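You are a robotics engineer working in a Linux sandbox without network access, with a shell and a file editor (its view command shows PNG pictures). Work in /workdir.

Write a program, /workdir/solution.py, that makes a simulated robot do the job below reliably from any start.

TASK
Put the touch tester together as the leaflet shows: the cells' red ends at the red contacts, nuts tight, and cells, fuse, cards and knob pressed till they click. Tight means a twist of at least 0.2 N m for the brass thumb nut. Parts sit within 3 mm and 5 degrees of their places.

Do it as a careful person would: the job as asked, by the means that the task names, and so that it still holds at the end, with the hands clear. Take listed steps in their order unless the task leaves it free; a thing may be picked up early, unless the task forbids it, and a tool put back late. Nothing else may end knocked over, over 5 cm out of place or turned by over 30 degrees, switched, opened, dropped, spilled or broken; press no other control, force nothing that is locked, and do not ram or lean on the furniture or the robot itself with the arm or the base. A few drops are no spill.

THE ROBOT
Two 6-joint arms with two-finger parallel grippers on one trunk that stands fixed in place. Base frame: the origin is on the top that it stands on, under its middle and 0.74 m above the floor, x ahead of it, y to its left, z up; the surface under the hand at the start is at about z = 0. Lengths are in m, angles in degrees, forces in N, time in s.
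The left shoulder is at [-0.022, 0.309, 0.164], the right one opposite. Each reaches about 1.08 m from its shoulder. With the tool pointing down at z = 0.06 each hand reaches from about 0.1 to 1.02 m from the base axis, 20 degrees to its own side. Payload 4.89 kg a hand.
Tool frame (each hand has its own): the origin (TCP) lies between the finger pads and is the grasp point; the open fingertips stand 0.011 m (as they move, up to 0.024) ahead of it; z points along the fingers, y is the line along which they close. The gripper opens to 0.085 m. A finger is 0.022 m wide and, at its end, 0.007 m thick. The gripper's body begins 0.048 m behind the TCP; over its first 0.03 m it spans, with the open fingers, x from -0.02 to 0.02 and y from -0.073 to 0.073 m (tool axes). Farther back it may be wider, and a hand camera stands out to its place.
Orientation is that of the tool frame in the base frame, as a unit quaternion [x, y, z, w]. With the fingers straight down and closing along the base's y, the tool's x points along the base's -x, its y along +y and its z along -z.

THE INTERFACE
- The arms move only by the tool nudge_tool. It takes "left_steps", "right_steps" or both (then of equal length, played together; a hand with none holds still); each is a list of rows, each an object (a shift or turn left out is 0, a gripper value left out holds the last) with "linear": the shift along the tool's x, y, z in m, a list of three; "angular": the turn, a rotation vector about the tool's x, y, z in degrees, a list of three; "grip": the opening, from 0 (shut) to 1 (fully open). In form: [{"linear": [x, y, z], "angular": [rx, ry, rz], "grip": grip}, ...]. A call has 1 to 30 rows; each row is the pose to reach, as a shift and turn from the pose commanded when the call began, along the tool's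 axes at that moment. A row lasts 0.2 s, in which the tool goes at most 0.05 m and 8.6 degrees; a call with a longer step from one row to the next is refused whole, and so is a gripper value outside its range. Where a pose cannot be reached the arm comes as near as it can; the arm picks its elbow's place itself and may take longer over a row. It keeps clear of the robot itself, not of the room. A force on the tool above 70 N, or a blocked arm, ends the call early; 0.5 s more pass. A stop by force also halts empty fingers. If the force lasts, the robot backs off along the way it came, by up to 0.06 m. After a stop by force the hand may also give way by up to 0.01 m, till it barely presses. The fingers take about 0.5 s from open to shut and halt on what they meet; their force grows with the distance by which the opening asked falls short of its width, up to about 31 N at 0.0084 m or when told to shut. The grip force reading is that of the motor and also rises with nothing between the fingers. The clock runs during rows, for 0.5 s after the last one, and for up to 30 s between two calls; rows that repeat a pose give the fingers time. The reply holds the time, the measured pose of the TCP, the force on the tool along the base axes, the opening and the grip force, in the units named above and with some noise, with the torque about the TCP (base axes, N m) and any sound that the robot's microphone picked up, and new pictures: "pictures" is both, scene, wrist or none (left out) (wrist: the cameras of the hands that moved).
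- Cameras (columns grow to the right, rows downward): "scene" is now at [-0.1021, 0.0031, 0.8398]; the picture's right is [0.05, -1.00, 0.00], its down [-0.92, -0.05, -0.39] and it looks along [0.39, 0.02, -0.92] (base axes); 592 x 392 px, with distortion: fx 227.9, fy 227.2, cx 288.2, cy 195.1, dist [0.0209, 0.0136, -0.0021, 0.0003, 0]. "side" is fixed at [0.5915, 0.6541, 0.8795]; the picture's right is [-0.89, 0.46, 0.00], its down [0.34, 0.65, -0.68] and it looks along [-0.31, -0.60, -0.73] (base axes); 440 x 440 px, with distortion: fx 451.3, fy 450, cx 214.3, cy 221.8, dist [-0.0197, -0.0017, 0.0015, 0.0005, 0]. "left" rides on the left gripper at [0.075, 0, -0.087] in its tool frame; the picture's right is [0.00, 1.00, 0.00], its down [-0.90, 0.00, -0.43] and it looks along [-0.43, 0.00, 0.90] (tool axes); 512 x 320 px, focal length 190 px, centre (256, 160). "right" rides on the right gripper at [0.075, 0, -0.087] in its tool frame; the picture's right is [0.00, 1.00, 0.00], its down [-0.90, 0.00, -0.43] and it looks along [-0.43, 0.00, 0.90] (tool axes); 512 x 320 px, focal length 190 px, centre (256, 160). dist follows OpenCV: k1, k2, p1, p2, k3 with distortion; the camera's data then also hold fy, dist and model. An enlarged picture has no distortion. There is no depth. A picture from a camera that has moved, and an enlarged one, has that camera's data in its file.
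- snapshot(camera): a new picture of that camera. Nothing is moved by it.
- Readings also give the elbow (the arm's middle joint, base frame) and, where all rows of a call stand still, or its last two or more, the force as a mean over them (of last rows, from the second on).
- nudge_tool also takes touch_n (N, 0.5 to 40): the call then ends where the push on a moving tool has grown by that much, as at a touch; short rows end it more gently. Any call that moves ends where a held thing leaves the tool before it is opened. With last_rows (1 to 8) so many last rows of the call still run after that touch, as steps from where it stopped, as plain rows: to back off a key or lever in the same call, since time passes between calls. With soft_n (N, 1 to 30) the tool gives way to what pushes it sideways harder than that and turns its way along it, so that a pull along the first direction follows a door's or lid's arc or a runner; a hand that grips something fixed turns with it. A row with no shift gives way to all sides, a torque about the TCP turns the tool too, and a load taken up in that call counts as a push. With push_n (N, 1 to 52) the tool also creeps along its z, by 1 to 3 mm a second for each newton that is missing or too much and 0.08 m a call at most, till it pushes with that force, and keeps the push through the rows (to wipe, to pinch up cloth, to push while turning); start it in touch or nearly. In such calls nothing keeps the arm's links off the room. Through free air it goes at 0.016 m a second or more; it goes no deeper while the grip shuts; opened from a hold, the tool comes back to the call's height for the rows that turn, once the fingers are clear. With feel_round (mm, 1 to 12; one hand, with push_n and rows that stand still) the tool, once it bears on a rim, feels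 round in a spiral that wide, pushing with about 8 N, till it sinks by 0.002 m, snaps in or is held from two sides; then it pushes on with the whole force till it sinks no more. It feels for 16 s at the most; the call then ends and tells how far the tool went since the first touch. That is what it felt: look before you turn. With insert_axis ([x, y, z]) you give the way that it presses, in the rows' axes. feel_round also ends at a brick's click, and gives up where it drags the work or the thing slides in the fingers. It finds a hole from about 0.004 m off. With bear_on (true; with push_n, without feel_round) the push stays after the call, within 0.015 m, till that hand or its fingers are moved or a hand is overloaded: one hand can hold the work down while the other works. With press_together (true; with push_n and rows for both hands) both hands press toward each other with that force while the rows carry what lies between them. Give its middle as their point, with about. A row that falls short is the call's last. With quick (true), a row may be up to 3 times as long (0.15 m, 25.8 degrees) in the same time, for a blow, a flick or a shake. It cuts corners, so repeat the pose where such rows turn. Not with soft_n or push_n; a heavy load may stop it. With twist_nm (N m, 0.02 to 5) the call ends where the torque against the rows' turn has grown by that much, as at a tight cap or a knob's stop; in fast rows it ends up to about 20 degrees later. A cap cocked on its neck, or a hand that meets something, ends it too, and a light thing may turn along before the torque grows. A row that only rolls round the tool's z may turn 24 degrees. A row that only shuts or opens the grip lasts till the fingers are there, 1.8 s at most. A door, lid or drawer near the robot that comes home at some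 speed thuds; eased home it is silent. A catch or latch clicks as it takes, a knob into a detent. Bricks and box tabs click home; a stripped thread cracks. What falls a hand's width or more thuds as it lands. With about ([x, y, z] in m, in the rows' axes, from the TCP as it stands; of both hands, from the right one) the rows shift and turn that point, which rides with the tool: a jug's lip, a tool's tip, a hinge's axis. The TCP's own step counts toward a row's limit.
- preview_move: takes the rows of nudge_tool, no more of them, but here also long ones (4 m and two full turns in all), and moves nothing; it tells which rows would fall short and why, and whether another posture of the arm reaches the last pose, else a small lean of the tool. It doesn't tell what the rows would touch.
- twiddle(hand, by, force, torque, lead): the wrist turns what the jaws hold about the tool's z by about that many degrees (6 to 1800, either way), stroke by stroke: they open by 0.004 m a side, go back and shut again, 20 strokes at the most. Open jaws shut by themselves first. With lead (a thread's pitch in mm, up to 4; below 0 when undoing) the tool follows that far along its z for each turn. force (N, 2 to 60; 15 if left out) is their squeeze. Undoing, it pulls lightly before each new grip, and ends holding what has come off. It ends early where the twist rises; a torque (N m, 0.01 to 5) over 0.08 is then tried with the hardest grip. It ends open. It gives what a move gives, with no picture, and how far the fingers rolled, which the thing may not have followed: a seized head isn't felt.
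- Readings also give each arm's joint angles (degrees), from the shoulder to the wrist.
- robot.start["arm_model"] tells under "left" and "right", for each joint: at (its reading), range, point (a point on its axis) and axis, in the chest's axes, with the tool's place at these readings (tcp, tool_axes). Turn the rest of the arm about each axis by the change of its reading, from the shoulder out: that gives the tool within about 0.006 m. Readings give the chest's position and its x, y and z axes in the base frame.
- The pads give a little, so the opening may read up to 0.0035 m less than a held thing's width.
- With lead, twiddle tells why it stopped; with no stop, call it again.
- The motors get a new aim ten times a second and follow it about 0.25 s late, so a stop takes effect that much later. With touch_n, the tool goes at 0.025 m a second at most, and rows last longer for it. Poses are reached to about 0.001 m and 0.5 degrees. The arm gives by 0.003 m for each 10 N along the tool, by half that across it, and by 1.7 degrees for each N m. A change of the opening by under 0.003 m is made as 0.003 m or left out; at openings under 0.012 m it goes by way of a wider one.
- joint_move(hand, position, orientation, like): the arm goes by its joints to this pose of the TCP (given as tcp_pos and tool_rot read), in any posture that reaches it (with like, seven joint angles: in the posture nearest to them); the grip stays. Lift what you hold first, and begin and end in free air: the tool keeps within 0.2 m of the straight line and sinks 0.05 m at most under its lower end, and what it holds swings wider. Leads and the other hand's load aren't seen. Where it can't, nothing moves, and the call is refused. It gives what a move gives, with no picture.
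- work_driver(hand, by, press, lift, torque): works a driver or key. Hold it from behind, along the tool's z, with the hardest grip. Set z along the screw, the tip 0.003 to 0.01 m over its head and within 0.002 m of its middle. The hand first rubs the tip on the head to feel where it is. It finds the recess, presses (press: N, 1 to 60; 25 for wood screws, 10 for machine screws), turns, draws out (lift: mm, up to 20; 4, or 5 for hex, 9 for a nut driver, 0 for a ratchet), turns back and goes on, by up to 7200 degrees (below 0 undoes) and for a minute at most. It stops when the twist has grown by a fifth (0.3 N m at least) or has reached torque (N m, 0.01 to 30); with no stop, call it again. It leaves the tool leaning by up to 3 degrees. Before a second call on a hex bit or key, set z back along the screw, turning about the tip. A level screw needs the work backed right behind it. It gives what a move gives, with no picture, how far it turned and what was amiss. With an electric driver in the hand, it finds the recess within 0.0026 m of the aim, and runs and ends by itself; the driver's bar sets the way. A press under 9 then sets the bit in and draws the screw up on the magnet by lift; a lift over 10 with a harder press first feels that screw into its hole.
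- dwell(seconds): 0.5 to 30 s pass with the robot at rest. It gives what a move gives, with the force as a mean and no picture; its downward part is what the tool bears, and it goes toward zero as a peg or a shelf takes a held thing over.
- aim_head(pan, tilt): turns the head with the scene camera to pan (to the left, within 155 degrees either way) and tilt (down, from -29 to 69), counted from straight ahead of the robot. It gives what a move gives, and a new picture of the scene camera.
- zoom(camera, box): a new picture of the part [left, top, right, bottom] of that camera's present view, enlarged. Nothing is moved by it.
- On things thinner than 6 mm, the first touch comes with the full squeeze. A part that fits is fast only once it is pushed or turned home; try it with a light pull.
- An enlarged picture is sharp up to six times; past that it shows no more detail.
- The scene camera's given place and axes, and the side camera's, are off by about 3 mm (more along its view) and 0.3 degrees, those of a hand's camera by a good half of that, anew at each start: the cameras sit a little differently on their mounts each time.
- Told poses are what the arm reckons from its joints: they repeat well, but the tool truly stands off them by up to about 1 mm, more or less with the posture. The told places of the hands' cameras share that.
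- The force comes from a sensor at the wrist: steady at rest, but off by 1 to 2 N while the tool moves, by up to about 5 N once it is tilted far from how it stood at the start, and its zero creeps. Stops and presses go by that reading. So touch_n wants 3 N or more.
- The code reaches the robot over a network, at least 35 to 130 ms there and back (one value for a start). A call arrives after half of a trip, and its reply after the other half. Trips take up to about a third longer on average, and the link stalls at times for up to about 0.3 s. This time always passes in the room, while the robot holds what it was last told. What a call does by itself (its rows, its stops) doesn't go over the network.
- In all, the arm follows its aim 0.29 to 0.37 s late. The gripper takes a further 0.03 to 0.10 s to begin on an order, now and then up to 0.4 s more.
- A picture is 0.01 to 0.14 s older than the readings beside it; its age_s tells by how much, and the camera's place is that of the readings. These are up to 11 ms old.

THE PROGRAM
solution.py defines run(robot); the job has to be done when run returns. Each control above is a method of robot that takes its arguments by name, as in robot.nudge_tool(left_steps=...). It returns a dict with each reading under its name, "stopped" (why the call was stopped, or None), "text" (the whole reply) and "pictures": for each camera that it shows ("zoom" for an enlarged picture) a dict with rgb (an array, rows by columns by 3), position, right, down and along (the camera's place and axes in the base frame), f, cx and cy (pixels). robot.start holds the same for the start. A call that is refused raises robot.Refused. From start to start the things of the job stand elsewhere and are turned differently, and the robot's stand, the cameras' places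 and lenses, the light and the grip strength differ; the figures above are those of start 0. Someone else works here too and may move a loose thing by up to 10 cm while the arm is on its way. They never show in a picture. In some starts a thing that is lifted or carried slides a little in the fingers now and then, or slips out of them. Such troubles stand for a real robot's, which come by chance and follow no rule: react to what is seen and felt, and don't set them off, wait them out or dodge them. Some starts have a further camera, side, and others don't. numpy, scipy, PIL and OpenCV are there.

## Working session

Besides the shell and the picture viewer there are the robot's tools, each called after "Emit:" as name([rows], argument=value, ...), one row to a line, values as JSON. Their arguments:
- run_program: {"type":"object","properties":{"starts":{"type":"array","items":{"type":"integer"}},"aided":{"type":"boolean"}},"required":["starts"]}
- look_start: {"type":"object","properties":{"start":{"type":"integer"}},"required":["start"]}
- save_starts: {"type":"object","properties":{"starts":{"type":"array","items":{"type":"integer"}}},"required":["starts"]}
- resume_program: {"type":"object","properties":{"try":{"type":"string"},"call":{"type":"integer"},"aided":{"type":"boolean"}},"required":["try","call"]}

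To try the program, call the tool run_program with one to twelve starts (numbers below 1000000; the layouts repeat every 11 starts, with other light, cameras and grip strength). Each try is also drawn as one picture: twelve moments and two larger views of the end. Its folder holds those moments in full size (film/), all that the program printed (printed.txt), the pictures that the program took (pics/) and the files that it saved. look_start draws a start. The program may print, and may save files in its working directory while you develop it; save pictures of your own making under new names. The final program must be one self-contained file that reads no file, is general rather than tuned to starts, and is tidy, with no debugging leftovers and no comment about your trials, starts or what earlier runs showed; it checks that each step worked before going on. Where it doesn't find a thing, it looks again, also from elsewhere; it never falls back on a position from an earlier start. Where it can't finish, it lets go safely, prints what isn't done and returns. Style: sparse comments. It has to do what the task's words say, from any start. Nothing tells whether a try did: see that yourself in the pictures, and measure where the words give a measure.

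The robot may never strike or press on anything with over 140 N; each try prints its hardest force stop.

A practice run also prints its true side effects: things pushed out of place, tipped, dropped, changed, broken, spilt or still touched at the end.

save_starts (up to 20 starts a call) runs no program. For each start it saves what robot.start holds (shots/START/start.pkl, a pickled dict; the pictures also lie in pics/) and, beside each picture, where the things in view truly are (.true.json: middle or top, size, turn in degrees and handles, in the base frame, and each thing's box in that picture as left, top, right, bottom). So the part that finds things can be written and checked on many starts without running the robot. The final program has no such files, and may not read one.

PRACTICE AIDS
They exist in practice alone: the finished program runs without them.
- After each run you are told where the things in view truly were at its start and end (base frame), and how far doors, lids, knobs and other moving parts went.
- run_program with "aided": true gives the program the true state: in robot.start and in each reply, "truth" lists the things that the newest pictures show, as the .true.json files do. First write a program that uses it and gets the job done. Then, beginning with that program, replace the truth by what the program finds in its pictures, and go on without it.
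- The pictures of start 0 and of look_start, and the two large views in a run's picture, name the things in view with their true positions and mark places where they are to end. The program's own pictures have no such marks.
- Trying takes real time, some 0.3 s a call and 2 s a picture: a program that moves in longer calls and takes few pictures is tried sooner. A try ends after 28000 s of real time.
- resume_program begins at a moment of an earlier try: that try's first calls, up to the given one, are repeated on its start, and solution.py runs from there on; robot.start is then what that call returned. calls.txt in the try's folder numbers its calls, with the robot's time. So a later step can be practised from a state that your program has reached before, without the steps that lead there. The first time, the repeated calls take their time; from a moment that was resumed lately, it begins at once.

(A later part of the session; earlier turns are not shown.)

```bash
cd /workdir; cat src/d_sight.py src/e_job.py
```

```text
# ---------------------------------------------------------------- finding things by colour

HUES = {MAT: (172, 202, 0.17, 0.43), RED: (335, 371, 0.4, 1.1), ORANGE: (11, 35, 0.4, 1.1), YELLOW: (35, 68, 0.33, 1.1),
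        GREEN: (95, 160, 0.15, 1.1), BLUE: (210, 245, 0.46, 1.1), PURPLE: (250, 305, 0.3, 1.1)}
MAT_RGB = np.array([75.0, 101.0, 105.0])


def mat_colour(views):
    """How a camera shows the mat, which sets its white balance."""
    pixels = np.vstack([view.rgb[::4, ::4].reshape(-1, 3) for view in views]).astype(np.float32)
    h, s, v = cv2.cvtColor(pixels[None], cv2.COLOR_RGB2HSV)[0].T
    teal = (h > 150) & (h < 210) & (s > 0.14) & (s < 0.45) & (v > 0.6 * np.median(v))
    return np.median(pixels[teal], axis=0) if teal.sum() > 500 else MAT_RGB


def paint(view, mat):
    """Sorts the pixels into colour classes."""
    rgb = cv2.GaussianBlur((view.rgb * MAT_RGB / mat).astype(np.float32), (0, 0), 0.8)
    h, s, v = cv2.split(cv2.cvtColor(rgb, cv2.COLOR_RGB2HSV))
    labels = np.full(h.shape, GREY, np.uint16)
    for colour, (h0, h1, s0, s1) in HUES.items():
        labels[((h - h0) % 360 < h1 - h0) & (s > s0) & (s < s1) & (v > 26)] = colour
    share = (labels == MAT).astype(np.float32)
    lit, cover = (cv2.GaussianBlur(cv2.resize(a, (64, 40), interpolation=cv2.INTER_AREA), (0, 0), 4)
                  for a in (share * v, share))
    light = cv2.resize((lit + 0.002 * MAT_RGB[2]) / (cover + 0.002), tuple(view.size))
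    labels[(labels == MAT) & (v < 0.6 * light)] = GREY
    labels[(labels == GREY) & (s < 0.22) & (v > 1.08 * light)] = WHITE
    labels[(view.rgb[..., :2].min(2) > 240) & (view.rgb[..., 2] < 232)] = YELLOW  # glare on brass
    view.colours = labels
    blank(view)


def blank(view):
    """Labels the pixels by their colours, but for those that show the robot or a screen."""
    pixels = np.stack(np.meshgrid(np.arange(4, view.size[0], 8), np.arange(4, view.size[1], 8)), -1)
    hidden = view.blocked(view.on_level(pixels.reshape(-1, 2), 0.01)).reshape(pixels.shape[:2])
    view.labels = view.colours * cv2.resize((~hidden).astype(np.uint8), tuple(view.size), interpolation=cv2.INTER_NEAREST)


def expect(view, things):
    """Marks the pixels whose colours are those of known things."""
    coats = np.zeros_like(view.colours)
    for thing in things:
        for colours, solid in thing.kind.coat:
            corners = np.clip(view.project(apply(thing.T, solid)), -9000, 9000).astype(np.int32)
            cv2.fillConvexPoly(coats, cv2.convexHull(corners), colours)
    spare = np.ones((2 * int(3 * MM * view.f / view.eye[2]) + 1,) * 2)
    coats = sum(cv2.dilate(coats & (1 << k), spare) for k in range(9))
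    view.colours = np.where(view.colours & coats, view.colours | EXPECTED, view.colours % EXPECTED)
    view.labels = view.colours * (view.labels > 0)


def novel(labels, colours):
    return (labels & colours > 0) & (labels < EXPECTED)


def labels_of(view, pixels):
    x, y = np.moveaxis(np.clip(pixels, 0, view.size - 1).astype(int), -1, 0)
    return view.labels[y, x] * view.inside(pixels)


def labels_at(view, points):
    return labels_of(view, view.project(points))


def steepness(view, point):
    return max(0.0, unit(view.eye - point)[2])


def agreement(views, kind, poses):
    """How well the colours in the pictures agree with a kind of thing at each of the poses."""
    points = placed(poses, kind.probes)
    hits, seen = np.full(points.shape[:2], 0.01), np.full(points.shape[:2], 0.025)
    for view in views:
        labels, weight = labels_at(view, points), steepness(view, points.mean((0, 1))) ** 4
        if len(poses) == 1:
            labels = labels * ~view.blocked(points[0], -1 * MM)
        hits += weight * (labels & kind.looks(view, poses) > 0)
        seen += weight * (labels > 0)
    return (hits / seen) @ kind.weights


def likeness(views, kind, poses):
    """The agreement, weighed by how well the outline of a small thing follows the edge of its colour."""
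    marks = agreement(views, kind, poses)
    if kind.core:
        (colours, solid), ways = kind.coat[0], ring(0, 0, 1, 0, 12)[:, :2]
        best = np.argsort(-marks)[:2500]
        points, hits = placed(poses[best], solid), []
        for view in views:
            pixels = view.project(points)
            rim = np.take_along_axis(pixels, np.argmax(pixels @ ways.T, axis=1)[..., None], axis=1)
            runs = np.roll(rim, -1, axis=1) - rim
            lengths = np.linalg.norm(runs, axis=2, keepdims=True) + 1e-9
            outward = runs[..., ::-1] * (1, -1) / lengths * MM * view.f / math.dist(view.eye, points[0, 0])
            for part, step in itertools.product((0.2, 0.8), (-2.5, -1, 1, 2.5)):
                labels = labels_of(view, rim + part * runs + step * outward)
                right = np.where(labels > 0, labels & (colours if step < 0 else ANY - colours) > 0, 0.6)
                hits.append(np.average(right, axis=1, weights=lengths[..., 0]))
        marks *= np.bincount(best, np.mean(hits, axis=0), len(marks))
    return marks


def shows(views, kind, T):
    """False if a picture shows other colours where the thing should be."""
    own = kind.colours & MAT == 0
    points = apply(T, kind.probes[own])
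    for view in views:
        labels = labels_at(view, points) * ~view.blocked(points, -1 * MM)
        if kind.weights[own] @ ((labels & kind.looks(view, T[None])[0, own] > 0) - 0.45 * (labels > 0)) < -0.03:
            return False
    return True


def at_rest(kind, T):
    """Takes out of a pose the turns that a round thing does not show, the noise if it lies flat on the mat,
    and the lean of a card in a slot, which would jam if drawn out so."""
    middle, R = apply(T, kind.shape.middle), T[:3, :3]
    if kind.axis is not None and abs(R[2] @ kind.axis) < 0.95:
        side = R.T @ unit(np.cross(EZ, R @ kind.axis))
        R = R @ frame(kind.axis, side) @ frame(kind.axis, EY).T
    k = np.argmax(np.abs(R[2]))
    level = rot(np.degrees(np.cross(R[:, k] * np.sign(R[2, k]), EZ))) @ R
    height = -((kind.shape.points - kind.shape.middle) @ level[2]).min()
    on_mat = abs(middle[2] - height) < 2.2 * MM
    if on_mat and math.acos(min(1, abs(R[2, k]))) < (3.6 if kind.axis is EZ else 1.8) * MM / kind.reach:
        R, middle[2] = level, height
    elif kind.standing is not kind.shape and R[2, 2] > 0.995:
        R = level
    return pose(middle - R @ kind.shape.middle, R)


def facing(views, point, reach, most=6):
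    """The pictures that show the surroundings of a point best."""
    spots = point + np.vstack([ring(0, 0, r * reach, 0, 6) for r in (0.1, 0.5, 0.9)])
    worth = [np.mean(labels_at(view, spots) > 0) * steepness(view, point) ** 3 for view in views]
    return [views[k] for k in np.argsort(worth)[::-1][:most] if worth[k] > 0.12 * max(worth) > 0]


def sites(views, kind, floor, least):
    """Places where one of the kind's telling patches shows that is not part of a known thing,
    each with its sights: (eye, ray, possible middles)."""
    found = []
    for view, (colours, middles, area) in itertools.product(views, kind.patches):
        gaps = np.ones((1 + int(1.5 * MM * view.f / view.eye[2]),) * 2)
        mask = cv2.morphologyEx(novel(view.colours, colours).astype(np.uint8), cv2.MORPH_CLOSE, gaps)
        _, patch, stats, centres = cv2.connectedComponentsWithStats(mask)
        hidden = np.bincount(patch[view.labels == 0], minlength=len(stats))
        stats[hidden > 0.4 * stats[:, 4], 4] = 0
        stats, pixels = stats[1:], centres[1:] + 0.5
        points = view.on_level(pixels, floor + apply(kind.rests[0], middles[0])[2])
        areas = stats[:, 4] * ((points - view.eye) @ view.T[:3, 2] / view.f / MM) ** 2
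        whole = view.inside(stats[:, :2], 1) & view.inside(stats[:, :2] + stats[:, 2:4], 1)
        for k in np.flatnonzero((areas > least * area[0]) & (areas < area[1]) & (stats[:, 4] > 5)):
            worth = steepness(view, points[k]) - 0.3 * (not whole[k])
            found.append((worth, points[k], (view.eye, view.rays(pixels[k]), middles)))
    groups = []
    for worth, point, sight in sorted(found, key=lambda f: -f[0]):
        group = next((g for p, g in groups if np.linalg.norm(p - point) < 0.014), None)
        if group is not None:
            group.append(sight)
        elif worth > 0.35:
            groups.append((point, [sight]))
    return groups


def guesses(kind, rest, sights, lifts):
    """Poses, for one way of lying, that put a telling patch where it is seen."""
    turned = turns(EZ, kind.yaws) @ rest
    poses = []
    for eye, ray, middles in sights:
        for middle, lift in itertools.product(middles, lifts):
            point = eye + ray * (apply(rest, middle)[2] + lift - eye[2]) / ray[2]
            poses.append(turned.copy())
            poses[-1][:, :3, 3] = point - turned[:, :3, :3] @ middle
    return np.concatenate(poses)


def unlike_best(kind, poses, marks, count):
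    """The marks and poses of the best guesses that differ in their attitudes."""
    best = []
    for _ in range(count):
        k = np.argmax(marks)
        best.append((marks[k], poses[k]))
        turn = poses[k, :3, :3].T @ poses[:, :3, :3]
        alike = np.trace(turn, axis1=1, axis2=2) > 2.6 if kind.axis is None else turn @ kind.axis @ kind.axis > 0.85
        marks = np.where(alike, 0, marks)
    return best


def jiggle(views, kind, T, judge, tumbled):
    """Tries small shifts and turns for a better agreement of colours."""
    chance = np.random.default_rng(0)
    middle = apply(T, kind.shape.middle)
    for scale in (1.0, 1.0, 0.5) if tumbled else (1.0, 0.5):
        steps = chance.normal(0, scale * (1.0 * MM + 0.03 * kind.reach), (300 if tumbled else 120, 6))
        steps *= 1 if tumbled else (1, 1, 0, 0, 0, 1)
        steps[0] = 0
        poses = np.tile(np.eye(4), (len(steps), 1, 1))
        poses[:, :3, :3] = Rotation.from_rotvec(steps[:, 3:] / max(kind.reach, 0.01 if tumbled else 0.02)).as_matrix()
        poses[:, :3, 3] = middle + steps[:, :3]
        poses = poses @ shifted(T, -middle)
        marks = judge(views, kind, poses)
        best = poses[marks >= marks.max() - 0.012]
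        T = blend(best) if gap(best[0], best[-1])[1] < 15 else best[0]
    return T


def silhouette(view, colours):
    """The picture reduced to its filled patches of some colours."""
    patches = cv2.findContours(novel(view.labels, colours).astype(np.uint8), cv2.RETR_EXTERNAL, cv2.CHAIN_APPROX_NONE)[0]
    filled = cv2.drawContours(np.zeros(view.rgb.shape, np.uint8), patches, -1, (5, 5, 5), -1)
    plain = copy.copy(view)
    plain.tone = cv2.GaussianBlur(filled.astype(np.float32), (0, 0), 1.0)
    return plain


def refine(views, kind, T, slack, doubt, axes=None, shape=None):
    """Fits a pose that may be off by `doubt`, both directly and by way of the thing's silhouette."""
    if not views:
        return T, 0.0
    pixel = np.mean([np.linalg.norm(view.eye - apply(T, kind.shape.middle)) / view.f for view in views])
    shape = shape or (kind.standing if T[2, 2] > 0.9 else kind.shape)
    fits = [fit(views, shape, T, slack, np.clip(doubt / pixel, 2.5, 10), axes)]
    if kind.core:
        colours, core = kind.core
        rough = fit([silhouette(view, colours) for view in views], core, T, slack, max(2 * doubt / pixel, 3), axes)[0]
        fits += [fit(views, shape, rough @ flat(EZ * 0, a), slack, np.clip(0.6 * MM / pixel, 2, 5), axes) for a in kind.phases]
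    return max(fits, key=lambda f: f[1])


def sighting(views, kind, T):
    """The mark and the fitted pose of a thing that is thought to lie at a pose."""
    near = facing(views, apply(T, kind.shape.middle), kind.reach, 3)
    T, score = refine(near, kind, T, kind.slack, 1.5 * MM + 0.02 * kind.reach)
    borne = -3 * MM - 0.02 * kind.reach < apply(T, kind.hull)[:, 2].min() < 0.055
    return score * agreement(views, kind, T[None])[0] ** 2 * (1 if borne else 0.7), T


def locate(views, kind, known, allowed, count=3, floor=0.0, tumbled=False):
    """Sightings of a kind of thing at places that `allowed` accepts, the best first. It lies in a usual way on or
    a little above `floor`, or else has tumbled into any attitude."""
    options = []
    for view in views:
        expect(view, known)
    for point, sights in sites(views, kind, floor, 0.4 if tumbled else 1):
        shown = facing(views, point, 1.5 * kind.reach + 0.01 * tumbled, 4) if allowed(point) else []
        best = []
        if shown and tumbled:
            poses = np.concatenate([guesses(kind, rest, sights[:1], np.arange(0, 0.056, 0.005)) for rest in kind.tumbles])
            best = [(mark, T, likeness) for mark, T in unlike_best(kind, poses, likeness(shown, kind, poses), 8)]
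        for rest in kind.rests if shown and not tumbled else ():
            poses = guesses(kind, rest, sights[:2], floor + kind.lifts)
            judge = agreement if rest is kind.rests[0] else likeness
            best += [(agreement(shown, kind, T[None])[0], T, judge)
                     for _, T in unlike_best(kind, poses, judge(shown, kind, poses), kind.tries)]
        if best and max(guess[0] for guess in best) > (0.4 if tumbled else 0.55):
            options.append((max(guess[0] for guess in best), best, shown))
    sightings = []
    for top, best, shown in sorted(options, key=lambda o: -o[0])[:count]:
        fits = [sighting(shown, kind, jiggle(shown, kind, T, judge, tumbled)) for mark, T, judge in best if mark > top - 0.2]
        mark, T = max(fits, key=lambda f: f[0])
        sightings.append((mark * (0.9 if tumbled else 1), T))
    distinct = []
    for mark, T in sorted(sightings, key=lambda s: -s[0]):
        middle, within = apply(T, kind.shape.middle), apply(T, kind.probes[kind.colours & MAT == 0])
        if all(np.linalg.norm(middle - apply(U, kind.shape.middle)) > 0.014 for _, U in distinct) and \
                all(np.mean(thing.distance(within) < -1 * MM) < 0.25 for thing in known):
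            distinct.append((mark, T))
    return distinct


# ---------------------------------------------------------------- the room

class Thing:
    """A part at a pose. `doubts` counts the vain tries to grip it, and is below zero if it has gone astray.
    `misses` counts those that met nothing; `bumps` are the fingers' ends where they met something beside it."""

    def __init__(self, kind, T):
        self.kind, self.T = kind, T
        self.seat, self.clicked, self.doubts, self.misses, self.bumps = None, False, 0, 0, []

    def bounds(self, spare):
        return self.middle + np.vstack([np.eye(3), -np.eye(3)]) * (0.75 * self.kind.reach + spare)

    @property
    def middle(self):
        return apply(self.T, self.kind.shape.middle)

    def distance(self, points):
        gaps = np.linalg.norm(points - self.middle, axis=1) - self.kind.reach
        near = gaps < 0.08
        if near.any():
            gaps[near] = np.maximum(gaps[near], self.kind.shape.distance(apply(inv(self.T), points[near])))
        return gaps


class Room:
    """The bench as far as it is known: walls, cartons, leaflet, parts, and the low rests that are not mat."""
    CELL, CORNER, COUNT = 0.003, np.array([-0.15, -0.9]), (300, 600)
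    RESTS, TABLE = "rests", "table"

    def __init__(self):
        self.things, self.feet = [], []
        self.wall, self.cartons, self.leaflet = -0.69, 0.47, None
        self.mat, self.footprints = np.zeros(self.COUNT, bool), {}
        self.bare = np.zeros(self.COUNT, np.float32)
        self.spots = np.pad(np.stack(np.indices(self.COUNT), -1) * self.CELL + self.CORNER, ((0, 0), (0, 0), (0, 1)))

    def read(self, chart, points):
        cells = np.rint((np.asarray(points)[..., :2] - self.CORNER) / self.CELL).astype(int)
        return chart[tuple(np.moveaxis(np.clip(cells, 0, np.array(self.COUNT) - 1), -1, 0))]

    def distance(self, points, skip=()):
        x, y, z = points.T
        gaps = [y - self.wall, self.cartons + 0.2 - x, np.maximum(self.cartons - 0.008 - x, z - 0.108)]
        gaps += [np.maximum(np.hypot(x - a, y - b) - COLLAR, np.abs(z - 0.057) - 0.022) for a, b, _ in self.feet]
        if self.TABLE not in skip:
            gaps.append(z)
        if self.leaflet is None:
            gaps.append(np.maximum(0.38 - x, z - 0.27))
        else:
            gaps.append(LEAFLET.distance(apply(inv(self.leaflet), points)) - 0.002)
        if self.RESTS not in skip:
            gaps.append(self.from_rests(points))
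        low, high = points.min(0) - 0.05, points.max(0) + 0.05
        near = [t for t in self.things if np.all(np.abs(t.middle - np.clip(t.middle, low, high)) < t.kind.reach)]
        return np.min(gaps + [thing.distance(points) for thing in near if thing not in skip], axis=0)

    def from_rests(self, points):
        return np.maximum(self.read(self.bare, points), points[:, 2] - 0.017)

    def chart(self, views):
        """Notes where the pictures show the mat."""
        for view in views:
            steep = view.eye[2] > 0.5 * np.linalg.norm(self.spots - view.eye, axis=-1)
            seen = np.zeros(self.COUNT, np.uint8)
            seen[steep] = labels_at(view, self.spots[steep]) == MAT
            self.mat |= cv2.morphologyEx(seen, cv2.MORPH_OPEN, np.ones((2, 2))) > 0
        self.bare = self.measure(np.any([self.mat, *self.footprints.values()], axis=0))

    def under(self, thing, spare):
        corners = (apply(thing.T, thing.kind.shape.points)[:, :2] - self.CORNER) / self.CELL
        under = np.zeros(self.COUNT, np.uint8)
        cv2.fillConvexPoly(under, cv2.convexHull(np.rint(corners[:, ::-1]).astype(np.int32)), 1)
        return cv2.dilate(under, np.ones((2 * spare + 1,) * 2)) > 0

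    def add(self, thing, views=()):
        """Takes note of a thing; what hides the mat under it is no rest to beware of."""
        if thing not in self.things:
            self.things.append(thing)
        self.footprints[thing] = self.under(thing, 1 if views else 2)
        self.chart(views)

    def remove(self, thing, lifted=False):
        self.things.remove(thing)
        footprint = self.footprints.pop(thing, False)
        if lifted and apply(thing.T, thing.kind.hull)[:, 2].min() < 1 * MM and np.abs(thing.T[2, :3]).max() > 0.9999:
            self.mat |= footprint
        self.chart([])

    def measure(self, free):
        """Signed distances from what is not free, specks aside."""
        solid = cv2.morphologyEx((~free).astype(np.uint8), cv2.MORPH_OPEN, np.ones((5, 5)))
        inside, outside = (cv2.distanceTransform(a, cv2.DIST_L2, 5) for a in (solid, 1 - solid))
        return (outside - inside) * self.CELL

    def vacant(self, thing):
        """A chart of how much room there is to lay a thing down."""
        free = self.mat & ~np.any([self.under(other, 2) for other in self.things if other is not thing], axis=0)
        return self.measure(free)

    def outline(self):
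        """Finds the side wall, the leaflet and the row of cartons from the edges of the mat."""
        xs, ys = self.spots[:, 0, 0], self.spots[0, :, 1]
        share = self.mat[(xs > 0.15) & (xs < 0.45)].mean(0)
        self.wall = min(-0.69, ys[np.argmax(share > 0.45)] - 0.21)
        along = np.linspace(-200, 200, 11)
        inner = np.vstack([grid(along, (-90, -70, -30), [0]), grid((-204, 204), (-85, -70, -55), [0])]) * MM
        outer = np.vstack([grid(along, [-103], [0]), grid((-217, 217), (-95, -85, -75), [0])]) * MM
        middles = grid(np.arange(0.45, 0.68, 0.005), np.arange(-0.35, 0.35, 0.005), [0])
        best = 0.0
        for yaw in np.arange(-120, -60, 1.5):
            hidden, shown = (self.read(self.mat, middles[:, None] + apply(flat((0, 0, 0), yaw), points)).mean(1)
                             for points in (inner, outer))
            marks = shown * (1 - hidden)
            if marks.max() > max(best, 0.55):
                best, self.leaflet = marks.max(), flat(middles[marks >= marks.max() - 0.01].mean(0), yaw)
        if self.leaflet is not None:
            beside = (np.abs(ys - self.leaflet[1, 3]) > 0.25) & (share > 0.45)
            share = self.mat[:, beside].mean(1)
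            self.cartons = xs[np.argmax((xs > 0.44) & (share < 0.72))] - 0.003

    def backdrop(self):
        """Screens for the printed things at the back, whose pictures must not be taken for parts."""
        if self.leaflet is None:
            return []
        return [(CARTONS, pose(EX * self.cartons)), (LEAFLET_SCREEN, self.leaflet)]

    def from_backdrop(self, point):
        leaflet = 1.0 if self.leaflet is None else LEAFLET.distance(apply(inv(self.leaflet), [point * (1, 1, 0)]))[0]
        return min(self.cartons - point[0], leaflet - 0.01)

    def open(self, point):
        """Whether a loose part could lie at a point."""
        return self.from_backdrop(point) > 0 and self.read(self.bare, point) > -0.11

    def credible(self, sightings):
        """The sightings that are good enough, the best first, with less trust in those right by the backdrop."""
        marked = [(mark * (1 if self.from_backdrop(T[:3, 3]) > 0.025 else 0.5), T) for mark, T in sightings if mark > 0.15]
        return sorted(marked, key=lambda m: -m[0])


# ---------------------------------------------------------------- keeping track of the parts

NUMBERS = {"cell": 2, "nut": 2}
SURVEY = ((65, 0.37), (28, 0.37), (-12, 0.35), (-52, 0.32))
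SEARCH = ((92, 0.33), (72, 0.45), (46, 0.33), (8, 0.3), (-32, 0.3), (-75, 0.28))


class Bench:
    """Both arms and what they have seen."""

    def __init__(self, robot):
        self.room = Room()
        self.arms = [Arm(robot, name, self.room) for name in ("left", "right")]
        self.arms[0].other, self.arms[1].other = self.arms[::-1]
        self.refuted, self.last_seen, self.tried = [], {}, collections.Counter()

    def park(self, arm):
        return gap(arm.aim, arm.home)[0] < 0.01 or arm.go(arm.home)

    def use(self, arm):
        """Gets the other arm out of the way."""
        self.park(arm.other)
        return arm

    def prepare(self):
        for arm in self.arms:
            arm.line(shifted(arm.aim, EZ * max(0.01, 0.36 - arm.aim[2, 3])), 0.04)
        for arm in sorted(self.arms, key=lambda a: abs(a.T[1, 3])):
            self.park(arm)
        for arm in self.arms:
            arm.calibrate()
            arm.fingers(85)

    def sweep(self, arm, stops, height=0.33):
        """Overviews from stops (bearing, radius) round the arm's foot."""
        views = []
        for bearing, radius in stops:
            out, side = (rot(EZ * (bearing + a)) @ EX * arm.chain.flip for a in (0, 90 if bearing < 0 else -90))
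            spot = pose(arm.chain.base * (1, 1, 0) + out * radius + EZ * height, frame(-EZ, side))
            if self.use(arm).free(spot[None], 0.02)[0] and arm.go(spot):
                views.append(arm.overview())
        if arm.mat is None and views:
            arm.mat = mat_colour(views)
            for view in views:
                paint(view, arm.mat)
        return views

    def survey(self):
        left, right = self.arms
        views = self.sweep(left, SURVEY[::-1]) + self.sweep(right, SURVEY[:3])
        self.room.chart(views)
        self.room.outline()
        views += self.sweep(right, SURVEY[3:])
        self.room.chart(views[-1:])
        for view in views:
            view.screens += self.room.backdrop()
            blank(view)
        for kind in KINDS.values():
            for _, T in self.room.credible(locate(views, kind, self.room.things, self.room.open, 5))[:NUMBERS.get(kind.name, 1)]:
                self.room.add(Thing(kind, at_rest(kind, T)))

    def behold(self, arm, points, *subjects):
        """A picture of some points, with all but its subjects that may hide them as screens."""
        view = arm.look(points, 1.1)
        view.screens += [(t.kind.shape, t.T) for t in self.room.things
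                         if t not in subjects and math.dist(t.middle, points.mean(0)) < t.kind.reach + 0.15]
        if arm.load:
            view.screens.append((arm.load[0].kind.shape, view.tool @ arm.load[1]))
        return view

    def study(self, arm, thing, bounds):
        view = self.behold(arm, bounds, thing)
        expect(view, self.others(thing))
        return view

    def close_views(self, arm, point, distance, shoot):
        """Two pictures of a place from different sides, as far as the arm gets there."""
        views = []
        self.use(arm)
        for _ in range(2):
            if any(arm.go(spot) for spot in itertools.islice(arm.viewpoints(point, distance, [v.eye for v in views]), 5)):
                views.append(shoot())
        return views

    def inspect(self, thing, arm):
        """Finds a thing's pose from close by; False if it is not seen where it was."""
        kind, others, bounds = thing.kind, self.others(thing), thing.bounds(0.026 if thing.doubts < 0 else 0.014)
        views = self.close_views(arm, thing.middle, 0.15 + 0.8 * kind.reach, lambda: self.study(arm, thing, bounds))
        if not views:
            return False

        def near(point):
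            return math.dist(point[:2], thing.middle[:2]) < kind.reach + 0.025

        floor = max(0.0, apply(thing.T, kind.hull)[:, 2].min() - 0.007)
        found = [sighting(views, kind, thing.T), *locate(views, kind, others, near, 2, floor)]
        if thing.doubts or max(mark for mark, _ in found) < 0.3:
            found += locate(views, kind, others, near, 2, floor, tumbled=True)
        mark, T = max(found, key=lambda s: s[0])
        if mark < 0.22 or not shows(views, kind, T):
            return False
        thing.T = at_rest(kind, T)
        self.room.add(thing, views)
        return True

    def others(self, thing):
        return [t for t in self.room.things if t is not thing]

    def nearer(self, point):
        """The arms with empty hands, the one nearer to a point first."""
        return sorted((arm for arm in self.arms if not arm.load), key=lambda arm: math.dist(arm.chain.base, point))

    def searches(self, near):
        """Sets of pictures that look ever farther for a thing last seen near a point."""
        for arm in self.nearer(near)[:1] if near is not None else ():
            yield self.close_views(arm, near * (1, 1, 0), 0.28, arm.overview)
        for stops, height in ((SURVEY, 0.33), (SEARCH, 0.27)):
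            yield [view for arm in self.arms if not arm.load for view in self.sweep(arm, stops, height)]

    def search(self, kind, near, known, hunches=()):
        """Looks for a thing that is missing, also at the poses `hunches`, and returns its rough pose."""
        def letdowns(point):
            return sum(name == kind.name and math.dist(p[:2], point[:2]) < 0.015 for name, p in self.refuted)

        def possible(point):
            return self.room.open(point) and letdowns(point) < 3

        best, found = 0.07, None
        for views in self.searches(near):
            self.room.chart(views)
            for view in views:
                view.screens += [(t.kind.shape, t.T) for t in known]
            sightings = [sight for floor, tumbled in ((0, False), (0.025, False), (0.012, True))
                         for sight in locate(views, kind, known, possible, 4, floor, tumbled)]
            for mark, T in self.room.credible(sightings + [sighting(views, kind, T) for T in hunches if views]):
                mark *= 0.55 ** letdowns(apply(T, kind.shape.middle))
                if mark > best:
                    best, found = mark, T
            if best > 0.3:
                break
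        if found is None:
            raise Impasse(f"the {kind.name} cannot be found")
        return at_rest(kind, found)

    def lose(self, thing):
        self.room.remove(thing)
        self.last_seen[thing.kind.name] = thing.middle

    def find(self, name, hunches=()):
        """A loose thing of a kind with its exact pose; one that has gone astray comes first."""
        kind = KINDS[name]
        for _ in range(5):
            loose = [t for t in self.room.things if t.kind is kind and t.seat is None]
            if name in self.last_seen or not loose:
                thing = Thing(kind, self.search(kind, self.last_seen.pop(name, None), self.room.things, hunches))
                thing.doubts = -2
                self.room.add(thing)
            else:
                thing = min(loose, key=lambda t: t.doubts)
            if thing.misses < 2 and any(self.inspect(thing, arm) for arm in self.nearer(thing.middle)):
                return thing
            self.refuted.append((name, thing.middle))
            self.lose(thing)
        raise Setback(f"the {name} cannot be made out")
```

```bash
cd /workdir; cat src/f_plan.py src/g_work.py
```

```text
# ---------------------------------------------------------------- grips and seats

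RISE = 0.05
STAGING = 45
TILTS = (0, 10, -10, 20, -20, 30, -30, 38, -38, 45, 52, 60)
PAD = np.array([p for p in grid([0, *np.arange(-11, 11.1, 0.5)], [0], np.arange(0, -37.5, -0.5))
                if math.hypot(max(abs(p[0]) - 6.5, 0), max(p[2] + 4.5, 0)) < 4.6])


class Grip:
    """The tool's pose in a part's frame. The pads close along `closing` round `centre`, reach `depth` past it
    along `inward`, and are tilted about the closing line; a positive tilt has the camera on the upper side.
    `give` is how much narrower the part may become by turning between them."""

    def __init__(self, closing, inward, centre, depth, width, cost, tilt, give=0.0):
        level = frame(inward, np.cross(closing, inward))
        pad = PAD @ rot(EY * tilt).T
        pad[:, 2] += depth - pad[:, 2].max()
        section = pad[np.abs(pad[:, 2]) < 0.6, 0]
        pad[:, 0] -= (section.min() + section.max()) / 2
        R = level @ rot(EY * tilt)
        self.T = at(*(centre + level @ pad[0] - R[:, 2] * tip(width)), R)
        self.centre, self.width, self.cost = centre * MM, width, cost + max(0.1 * tilt, -0.4 * tilt)
        self.least = max(0.4 * (width - give), width - give - 4)

    def holds(self, arm):
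        return self.least < arm.width < self.width + 2


def grips(*specs, tilts=TILTS):
    return [Grip(closing * k, inward, np.array(centre, float), depth, width, cost, tilt)
            for closing, inwards, centre, depth, width, cost in specs
            for inward in inwards for k in (1, -1) for tilt in tilts]


def makeshifts(thing):
    """Grips from above, all round a thing as it lies, that will do for taking it elsewhere."""
    shape, R = thing.kind.shape, thing.T[:3, :3]
    ends = shape.points[shape.ends.T] - shape.middle
    points = np.linspace(*ends, 16).reshape(-1, 3) @ R.T / MM
    frames = [rot(EZ * (heading(R[:, np.argmin(np.abs(R[2]))]) + yaw)) for yaw in np.arange(0, 180, 7.5)]
    for offset in (0, 4, -4, 8, -8, 14, -14, 22, -22):
        slices = [p[np.abs(p[:, 0] - offset) < 9] for p in points @ frames]
        widths = np.array([np.ptp(p[:, 1]) if len(p) and p[:, 0].min() < offset < p[:, 0].max() else 99 for p in slices])
        gives = widths - np.min([np.roll(widths, k) for k in range(-6, 7)], axis=0)
        for axes, p, width, give in zip(R.T @ frames, slices, widths, gives):
            if width < 78:
                sides = np.array([p[np.abs(p[:, 1] - y) < 0.7].mean(0) for y in (p[:, 1].min(), p[:, 1].max())])
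                centre = shape.middle / MM + axes @ (offset, sides[:, 1].mean(), sides[:, 2].min())
                depth = np.clip(sides[:, 2].min() - points[:, 2].min() - 0.3, 0.7, 3)
                for k, tilt in itertools.product((1, -1), (0, 20, -20, 38)):
                    yield Grip(k * axes[:, 1], -axes[:, 2], centre, depth, width, 20 + abs(offset) + 3 * give, tilt, give)


class Fitting:
    """How a kind of part is held and put in; lengths are given in millimetres.

    turns: leave it as it is. lying: how it is laid down. giving, taking: grips for passing it from hand to hand.
    hover, entry, inside: heights above its seat at which it is clear of the tester, meets its mouth, and is surely in.
    asides: shifts of the hand that show the seat. top: where it is pressed. push: the force that leads it in."""

    def __init__(self, grips, turns, lying, hover, entry, inside, top=None, giving=(), taking=(),
                 asides=((-30, 32), (-30, -32)), push=10.0):
        self.grips, self.turns, self.lying, self.giving, self.taking = grips, turns, lying, giving, taking
        self.hover, self.entry, self.inside, self.top = hover * MM, entry * MM, inside * MM, top and top * MM
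        self.asides, self.push = asides, push


FITTINGS = {
    "board": Fitting(grips((EY, [-EZ], (6, 0, 8), 4.5, 38.1, 0), (EY, [-EZ], (-22, 0, 8), 4.5, 38.1, 25),
                           (EX, [-EZ], (6, 0, 8), 3.5, 9.1, 15)),
                     turns(EZ, [0]), at(), 52, 7, 3.5, asides=((0, 25), (0, -25))),
    "cell": Fitting(grips((EY, [-EZ], (0, 0, 0), 6, 18, 0), (EY, [-EZ], (0, 0, 0), 3.5, 18, 10),
                          (EY, [-EZ], (16, 0, 0), 5, 18, 20), (EY, [-EZ], (-16, 0, 0), 5, 18, 20),
                          (EY, [-EZ], (25, 0, 0), 4, 18, 35), (EY, [-EZ], (-25, 0, 0), 4, 18, 35),
                          (EY, [-EZ], (0, 0, 0), 1.8, 18, 45), (EX, [-EZ], (0, 0, 0), 5, 65, 30)),
                    turns(EX, range(0, 360, 15)), at(z=9), 55, 15, 7.5, top=9),
    "fuse": Fitting(grips((EY, [EX, -EX], (0, 0, 13.7), 2, 19, 0), (EY, [-EZ, EZ], (0, 0, 13.7), 4, 19, 0),
                          (EX, [-EZ, EZ], (0, 0, 13.7), 2, 4.6, 0), (EX, [EY, -EY], (0, 0, 14.5), 3, 4.6, 5),
                          (EZ, [EX, -EX], (0, 0, 9.9), 2.2, 19.85, 15)),
                    turns(EZ, (0, 180)), at(z=2.3, R=SIDEWAYS), 57, 8, 7, top=19.85, push=14,
                    giving=grips((EY, [EX, -EX], (0, 0, 2), 2.1, 19, 0), tilts=[0])
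                    + grips((EY, [EZ], (0, 0, 10), 3, 19, 0), (EY, [EZ], (0, 0, 2), 2.2, 15, 20)),
                    taking=grips((EX, [-EZ], (0, 0, 17), 2.6, 4.6, 0), tilts=[0])),
    "cover": Fitting(grips((EY, [-EZ], (0, -30, 22.5), 17, 11.6, 0), (EX, [-EZ], (0, -30, 18), 12.5, 64, 40)),
                     turns(EZ, [0]), at(), 34, 16, 9, asides=((0, 100), (0, -100), (-110, 0))),
    "nut": Fitting(grips((EY, [-EZ], (0, 0, 9.5), 5.5, 25.4, 0)), turns(EZ, range(0, 360, 15)), at(), 30, 12.5, 8.5,
                   giving=grips((EY, [EZ], (0, 0, 7.5), 2.5, 25.4, 0))
                   + grips((EY, [EX], (0, 0, -2), 4, 25.4, 0), tilts=[0]),
                   taking=grips((EX, [-EZ], (0, 0, 10.5), 3, 25.4, 0), tilts=[0])),
    "card": Fitting(grips((EX, [-EZ], (0, 0, 34), 6, 8.1, 0), (EX, [EY, -EY, EZ], (0, 0, 35), 4, 8.1, 20),
                          (EY, [-EZ, EZ], (0, 0, 34), 6, 30, 20), (EY, [EX, -EX], (0, 0, 34), 3, 30, 20)),
                    turns(EZ, (0, 180)), at(z=4.05, R=SIDEWAYS), 55, 19, 9, top=42, push=14,
                    giving=grips((EY, [EX, -EX], (0, 0, 22), 3, 30, 0), (EY, [EX, -EX], (0, 0, 10), 3, 30, 10), tilts=[0]),
                    taking=grips((EX, [-EZ], (0, 0, 38), 3, 8.1, 0), tilts=[0])),
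    "knob": Fitting(grips((EY, [-EZ], (0, 0, 9), 5, 21.7, 0)), turns(EZ, range(0, 360, 20)), at(), 35, 11, 9, top=16, push=14,
                    giving=grips((EY, [EZ], (0, 0, 4), 2.7, 21.7, 0))
                    + grips((EY, [EX], (0, 0, -4.5), 4, 21.7, 0), tilts=[0]),
                    taking=grips((EX, [-EZ], (0, 0, 12), 3, 21.7, 0), tilts=[0]))}


def fitting(thing):
    return FITTINGS[thing.kind.name.split()[-1]]


def pad_points(width):
    """Points on the fingers' ends, in the tool frame."""
    rim = [(x, 0) for x in (0, 3.3, 6.5)] + [(8.2, 0.35), (9.7, 1.3), (10.65, 2.8)] + [(11, z) for z in range(5, 36, 5)]
    points = [(x, y, z) for x, z in rim for y in (0, 3.3, 6.6)]
    points += [(x, y, z) for x in (0, 3.5, 7) for y, z in ((11.55, 6.4), (13.55, 11.4), (13.55, 18), (13.55, 25))]
    points = np.array(points) * (1, 1, -1) + (0, width / 2, tip(width))
    return np.vstack([points * (i, j, 1) for i in (-1, 1) for j in (-1, 1)]) * MM


class Reach:
    """A way down to a part's pose with a grip: how awkward it is, the tool's pose there, and the opening."""

    def __init__(self, cost, T, opening, part):
        self.cost, self.T, self.opening, self.part = cost, T, opening, part


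def covered(points, T, opening):
    """The share of some points that lie in the way of the fingers."""
    x, y, z = (apply(inv(T), points) / MM).T
    return np.mean((np.abs(x) < 11.5) & (np.abs(np.abs(y) - opening / 2 - 6.5) < 7.5) & (z < tip(opening) + 0.5))


def lean(T):
    return np.degrees(np.arccos(np.clip(-T[..., 2, 2], -1, 1)))


def reach(arm, thing, grip, places, rise, aboard=False):
    """The best way in which an arm can hold a thing by a grip at one of some poses, and go `rise` straight up."""
    places = np.array(places)
    tools = places @ grip.T
    columns = np.repeat(tools[:, None], 5, axis=1)
    columns[:, :, 2, 3] += (0, 0.005, 0.012, 0.025, rise)
    joints = arm.chain.solve(columns).reshape(-1, 5, 6)
    spare = np.minimum(joints - LOWEST, HIGHEST - joints).min((1, 2))
    costs = lean(tools) * (1 if aboard else 0.4) + 60 * np.abs(tools[:, 2, 1]) + 0.03 * np.abs(joints[:, 0, 5])
    costs += 1.2 * np.maximum(0, 10 - spare) + 80 * max(0.0, math.dist(tools[0, :2, 3], arm.chain.base[:2]) - 0.62)
    good = (spare > 2) & (lean(tools) < 66) & (np.abs(tools[:, 2, 1]) < 0.55)
    best = None
    for k, play in itertools.product(np.argsort(np.where(good, costs, 1e9))[:good.sum()], (7, 4, 2.5)):
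        cost, opening = costs[k] + 3 * (7 - play), min(grip.width + 2 * play, 85)
        if best and cost > best.cost - 1:
            continue
        pads = np.vstack([apply(T, pad_points(opening)) for T in columns[k, :3]] + [apply(tools[k], pad_points(grip.width))])
        if pads[:, 2].min() < -0.5 * MM or (own := arm.own_gaps(joints[k], opening, None, arm.other.at_home).min()) < 0:
            continue
        links = arm.room_gaps(joints[k], opening, skip=(thing, Room.RESTS), pads=False).min()
        tight = min(arm.room.distance(pads + EZ * 2 * MM, (thing, Room.RESTS, Room.TABLE)).min(), links - 1 * MM)
        if tight > 0.7 * MM and Thing(thing.kind, places[k]).distance(pads[:len(pads) // 4]).min() > 0.5 * MM:
            sunk = 0.0 if aboard else max(0.0, -arm.room.from_rests(pads).min())
            cost += 12 * np.maximum(0, 1 - np.array([tight / 0.004, own / 0.015, links / 0.012])).sum()
            cost += 20 * (sunk > 0) + 6 * sunk / MM + sum(200 * covered(bump, tools[k], opening) for bump in thing.bumps)
            if not best or cost < best.cost:
                best = Reach(cost, tools[k], opening, places[k])
    return best


class Plan:
    """One arm takes a thing and puts it at its seat, lays it down elsewhere, or passes it on at `meeting`."""

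    def __init__(self, arm, grip, take, put=None, staging=False, meeting=None, cost=0.0):
        self.arm, self.grip, self.take, self.put, self.staging, self.meeting = arm, grip, take, put, staging, meeting
        self.cost = cost + grip.cost + take.cost + (put.cost if put else 0)


class Planner:
    """Ways to get a thing to a seat; `tried` counts the vain tries by arm and by arm and grip."""

    def __init__(self, arms, thing, seat, tried):
        self.arms, self.room, self.thing, self.how = arms, arms[0].room, thing, fitting(thing)
        self.seat, self.tried, self.puts = seat, tried, {}

    def put(self, arm, grip):
        if (arm, grip) not in self.puts:
            places = shifted(self.seat, EZ * self.how.inside / 2) @ self.how.turns
            places = places[lean(places @ grip.T) < 32]
            self.puts[arm, grip] = len(places) and reach(arm, self.thing, grip, places, self.how.hover, True)
        return self.puts[arm, grip]

    def take(self, arm, grip, T, turned=True):
        way = reach(arm, self.thing, grip, T @ self.how.turns if turned else [T], RISE)
        if way and T is self.thing.T:
            way.cost += 12 * self.tried[arm, grip] + 20 * self.tried[arm]
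        return way

    def direct(self, T):
        plans = []
        for grip, arm in itertools.product(sorted(self.how.grips, key=lambda g: g.cost), self.arms):
            if grip.cost + lean(self.seat @ self.how.turns @ grip.T).min() < min([p.cost for p in plans], default=1e9) + 5:
                take = self.put(arm, grip) and self.take(arm, grip, T)
                if take:
                    plans.append(Plan(arm, grip, take, self.put(arm, grip)))
        return plans

    def passed(self, T):
        plans = []
        for arm, grip in itertools.product(self.arms, self.how.giving):
            take = self.take(arm, grip, T)
            for second in self.how.taking if take else ():
                put = self.put(arm.other, second)
                if put and apart(grip, second):
                    plans.append(Plan(arm, grip, take, put, meeting=second, cost=20))
        return plans

    def spots(self, lying):
        """Poses in which the thing could lie clear of everything, the handiest first."""
        thing = self.thing
        lying = shifted(lying, -apply(lying, thing.kind.shape.middle) * (1, 1, 0))
        corners = apply(lying, thing.kind.shape.points)
        footprint = grid(*[np.linspace(corners[:, k].min(), corners[:, k].max(), 7) for k in (0, 1)], [0.01])
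        poses = np.array([flat(p, yaw) for p in grid(np.arange(0.03, 0.43, 0.03), np.arange(-0.45, 0.5, 0.03), [0])
                          for yaw in range(0, 360, 30)])
        clear = self.room.read(self.room.vacant(thing), placed(poses, footprint)).min(1)
        radii = np.array([np.linalg.norm((poses[:, :3, 3] - arm.chain.base)[:, :2], axis=1) for arm in self.arms])
        costs = np.maximum(0, 0.33 - radii.min(0)) + np.maximum(0, poses[:, 0, 3] - 0.35) - np.minimum(clear, 0.06)
        costs += 0.05 * np.linalg.norm(poses[:, :3, 3] - thing.middle, axis=1) + 0.02 * np.random.default_rng(0).random(len(costs))
        return poses[np.argsort(np.where(clear > 0.008, costs, 9))[:min(40, np.sum(clear > 0.008))]] @ lying

    def takes(self, T):
        """Ways to take the thing up, whatever is to follow."""
        plans = [Plan(arm, grip, take, staging=True) for arm in self.arms for grip in self.how.grips
                 if (take := self.take(arm, grip, T))]
        chance = np.random.default_rng(self.tried.total())
        for grip in sorted(makeshifts(self.thing), key=lambda g: g.cost + 3 * self.tried.total() * chance.random()):
            if sum(plan.cost < grip.cost + 25 for plan in plans) > 7:
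                break
            pads = apply(T @ grip.T, pad_points(grip.width + 5)) + EZ * 2 * MM
            if self.room.distance(pads, (self.thing, Room.RESTS, Room.TABLE)).min() > 0:
                plans += [Plan(arm, grip, take, staging=True) for arm in self.arms if (take := self.take(arm, grip, T, False))]
        return sorted(plans, key=lambda p: p.cost)

    def staged(self, takes, limit):
        plans = []
        for spot in self.spots(self.how.lying) if takes else ():
            for first in takes[:12]:
                put = first.cost + STAGING < limit and self.take(first.arm, first.grip, shifted(spot, EZ * 0.3 * MM))
                onward = put and min(self.direct(spot) + self.passed(spot), key=lambda p: p.cost, default=None)
                if onward:
                    plans.append(Plan(first.arm, first.grip, first.take, put, staging=True, cost=STAGING + onward.cost))
                if put:
                    break
            if len(plans) > 3:
                break
        return plans

    def berths(self, arm, grip):
        """Ways to lay down a thing that is held by a grip; at worst it topples into some rest by itself."""
        kind = self.thing.kind
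        for R in [T[:3, :3] for T in (self.how.lying, *kind.rests)] + [DOWN @ grip.T[:3, :3].T]:
            yield from filter(None, (self.take(arm, grip, spot) for spot in self.spots(kind.grounded(R))))

    def plans(self):
        T = self.thing.T
        plans = self.direct(T)
        if min([p.cost for p in plans], default=1e9) > STAGING:
            plans += self.passed(T)
        limit = min([p.cost for p in plans], default=1e9)
        if limit > STAGING + 30:
            takes = self.takes(T)
            plans = plans + self.staged(takes, limit - 15) or takes
        return sorted(plans, key=lambda p: p.cost)


def apart(first, second):
    """Whether two hands can hold a thing at once."""
    between_tools = inv(first.T) @ second.T
    (a, ra), (b, rb) = gripper_balls(first.width + 8), gripper_balls(second.width + 8)
    gaps = np.linalg.norm(a[:, None] - apply(between_tools, b), axis=-1) - ra[:, None] - rb
    pads = finger_shape(first.width).distance(apply(between_tools, pad_points(second.width)))
    return pads.min() > 1.2 * MM and min(gaps[14:].min(), gaps[:, 14:].min()) > 3 * MM


def meetings(giver, held, grip):
    """Tool poses of both hands at which the giver's load can be taken over with a grip, the best first."""
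    taker = giver.other
    toward = heading(giver.chain.base - taker.chain.base)
    axes = [frame(rot(EZ * (toward + swing)) @ rot(EY * -tilt) @ -EZ, EX) @ rot(EZ * roll)
            for tilt in (20, 45, 70, 95) for swing in (-30, 0, 30) for roll in range(0, 360, 30)]
    spots = grid((0.22, 0.29, 0.36), np.arange(-0.2, 0.21, 0.1), (0.14, 0.2, 0.27))
    takers = np.array([pose(p, R) for p in spots for R in axes])
    givers = takers @ inv(grip.T) @ inv(held)
    paths = [np.stack([T, T @ at(z=-55)], 1) for T in (givers, takers)]
    joints = [arm.chain.solve(path).reshape(-1, 2, 6) for arm, path in zip((giver, taker), paths)]
    spare = np.min([np.minimum(q - LOWEST, HIGHEST - q).min((1, 2)) for q in joints], axis=0)
    costs = np.maximum(lean(givers), lean(takers)) + 2 * np.maximum(0, 20 - spare) + 200 * takers[:, 2, 3]
    costs += 20 * (giver.room.read(giver.room.bare, takers[:, :3, 3]) < 0.03)
    for k in np.argsort(np.where(spare > 4, costs, 1e9))[:min(300, np.sum(spare > 4))]:
        hands = list(zip((giver, taker), (q[k] for q in joints), (giver.width + 8, grip.width + 8)))
        bodies = [arm.body(q[:1], width) for arm, q, width in hands]
        if all(arm.own_gaps(q, width, None, body, True).min() > 0.004 and arm.room_gaps(q, width).min() > 0.02
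               for (arm, q, width), body in zip(hands, bodies[::-1])):
            yield givers[k], takers[k]


# ---------------------------------------------------------------- handling the parts

SLIDES = ((0, 0, 0), (4, 0, 0), (-4, 0, 0), (0, 5, 0), (0, 0, 9), (0, 0, -9))


class Hands(Bench):
    """Takes, carries and lets go."""

    def sharpen(self, arm, thing):
        """A last look before a grip, from the posture that will take the thing."""
        view = self.study(arm, thing, thing.bounds(0.008))
        if not shows([view], thing.kind, thing.T):
            raise Setback(f"the {thing.kind.name} is no longer where it was")
        T, score = refine([view], thing.kind, thing.T, (3, 3, 0.1, 0.5, 0.5, 1.5), 1.8 * MM)
        if score > 0.25 and gap(T, thing.T)[0] < 4 * MM:
            thing.T = at_rest(thing.kind, T)

    def close_on(self, arm, thing, grip):
        arm.fingers(0)
        if not grip.holds(arm):
            thing.misses += arm.width < 1
            arm.fingers(min(grip.width + 14, 85))
            raise Setback(f"the {thing.kind.name} did not come between the pads")
        self.room.remove(thing, lifted=True)
        thing.misses, thing.bumps = 0, []
        arm.load, arm.grasp = (thing, squared(inv(arm.T) @ thing.T, grip)), grip

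    def take(self, arm, thing, grip, way):
        turn = inv(thing.T) @ way.part
        self.use(arm).fingers(way.opening)
        self.tried[arm, grip] += 1
        if not arm.go(shifted(way.T, EZ * RISE), [way.T]):
            self.tried[arm] += 1
            raise Setback(f"there is no way to the {thing.kind.name}")
        self.sharpen(arm, thing)
        thing.T = thing.T @ turn
        goal = thing.T @ grip.T
        try:
            arm.line(arm.sink(goal, (0.042, 0.034)), 0.004, hold=1, touch_n=6)
            if arm.T[2, 3] - goal[2, 3] > 2.5 * MM:
                ends = apply(arm.T, [p for p in pad_points(arm.width) if p[2] > (tip(arm.width) - 7) * MM])
                suspect = self.room.from_rests(ends) < 2 * MM
                thing.bumps.append(ends[suspect] if suspect.any() else ends)
                thing.doubts = max(0, thing.doubts) + 1
                raise Setback(f"the fingers met something beside the {thing.kind.name}")
            self.close_on(arm, thing, grip)
        finally:
            self.lift(arm)
        still_held(arm)

    def lift(self, arm):
        """Goes straight up, or first a little aside where the load would catch on something."""
        start, options = arm.aim.copy(), [EZ * 0]
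        if arm.load:
            options += [rot(EZ * a) @ EX * r for r in (0.008, 0.016, 0.028, 0.045) for a in range(0, 360, 30)]
        paths = [[shifted(start, EZ * z + k * aside) for z, k in ((0.012, 0), (0.018, 1), (RISE, 1), (0.09, 1))]
                 for aside in options]

        def room(path):
            poses = np.vstack([straight(a, b, 0.008) for a, b in zip(path, path[1:])])
            if arm.load is None or not within_limits(arm.chain.solve(poses)).all():
                return -1.0
            points = arm.balls(poses, arm.width, arm.load)[0][:, -len(arm.load[0].kind.hull):]
            return min(0.005, self.room.distance(points.reshape(-1, 3), (Room.RESTS, Room.TABLE)).min())

        path = paths[0] if room(paths[0]) > 0.002 else max(paths, key=room)
        arm.play([T for a, b in zip([start] + path, path[:3]) for T in straight(a, b, 0.008)[1:]])

    def gauge(self, arm):
        """Looks how the load really sits between the pads, where it may have slid."""
        thing, held = still_held(arm)
        thing.T, kind = arm.T @ held, thing.kind
        view = arm.look(np.vstack([apply(thing.T, kind.hull) + (0, 0, z) for z in (0.004, -0.008)]), 1.2)
        pivot = pose(apply(held, arm.grasp.centre))
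        slack = (4, 0.3, 4, 0.5, 6, 5 if len(kind.phases) > 1 else 0.5)
        fits = []
        for x, z, turn in SLIDES:
            start = view.tool @ pivot @ at(x, 0, z, rot(EY * turn)) @ inv(pivot) @ held
            T, score = refine([view], kind, start, slack, 1.5 * MM, view.tool[:3, :3], kind.shape)
            fits.append((score * agreement([view], kind, T[None])[0] ** 0.3 - 0.03 * bool(fits), T))
        score, T = max(fits, key=lambda f: f[0])
        # One picture tells little about a shift along its line of sight, unless the thing has plainly slid.
        centre = apply(T, arm.grasp.centre)
        ray, slide = unit(centre - view.eye), centre - apply(view.tool @ held, arm.grasp.centre)
        trust = np.clip(np.linalg.norm(np.cross(slide, ray)) / (2.5 * MM), 0.25, 1)
        arm.load = (thing, inv(view.tool) @ shifted(T, -(1 - trust) * (slide @ ray) * ray))
        return score

    def pass_on(self, giver, grip):
        """The other hand takes the load over."""
        taker, (thing, held) = giver.other, giver.load
        opening = grip.width + 9
        taker.fingers(opening)
        for hold, meet in itertools.islice(meetings(giver, held, grip), 8):
            if self.use(giver).go(hold) and taker.go(meet @ at(z=-55), [meet]):
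                break
        else:
            raise Setback("the hands cannot meet")
        self.gauge(giver)
        thing.T, views = giver.T @ giver.load[1], []
        for side in (-28, 28):
            spot = meet @ at(0, side, -50)
            if taker.free(spot[None])[0]:
                taker.line(spot, hold=1)
                views.append(taker.look(thing.bounds(0.006), 1.1))
                views[-1].screens.append((finger_shape(giver.width), giver.T))
        T, score = refine(views, thing.kind, thing.T, (2, 2, 2, 1, 1, 1), 2 * MM, shape=thing.kind.shape)
        if score > 0.25 and gap(T, thing.T)[0] < 4 * MM:
            thing.T = T
        goal = pose((thing.T @ grip.T)[:3, 3], meet[:3, :3])
        taker.line(goal @ at(z=-22))
        taker.line(goal, 0.004, hold=1, touch_n=4)
        taker.fingers(0)
        if not grip.holds(taker):
            taker.fingers(opening)
            taker.line(meet @ at(z=-55))
            raise Setback(f"the {thing.kind.name} was missed in passing it on")
        taker.load, taker.grasp, giver.load = (thing, squared(inv(taker.T) @ thing.T, grip)), grip, None
        giver.fingers(giver.width + 9)
        giver.line(giver.aim @ at(z=-55))
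        self.use(taker)

    def let_go(self, arm, opening):
        thing, held = arm.load
        thing.T = arm.T @ held
        arm.fingers(opening)
        arm.load = None
        self.room.things.append(thing)

    def lay_down(self, arm, ways):
        """Puts the load on the mat by the first of some ways that is open."""
        thing = arm.load[0]
        self.use(arm)
        way = next((w for w in itertools.islice(filter(None, ways), 6) if arm.go(shifted(w.T, EZ * RISE), [w.T])), None)
        if way is None:
            raise Setback(f"there is nowhere to lay the {thing.kind.name} down")
        self.gauge(arm)
        goal = shifted(way.T, -EZ * apply(way.T @ arm.load[1], thing.kind.hull)[:, 2].min())
        arm.line(shifted(goal, EZ * 0.022), 0.008)
        arm.line(shifted(goal, -EZ * min(0.003, max(0.0, apply(goal, pad_points(arm.width))[:, 2].min()))), 0.0015, touch_n=4)
        still_held(arm)
        self.let_go(arm, way.opening)
        self.lift(arm)


def still_held(arm):
    if not arm.grasp.holds(arm):
        raise Setback(f"the {arm.load[0].kind.name} slipped out of the fingers")
    return arm.load


def squared(held, grip):
    """Where a thing's pose in the tool frame ends up once the pads have centred it."""
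    closing = held[:3, :3] @ grip.T[:3, 1]
    centre = apply(held, grip.centre)
    R = rot(np.degrees(np.cross(closing, EY))) @ held[:3, :3]
    return pose(centre * (1, 0, 1) - R @ grip.centre, R)
```

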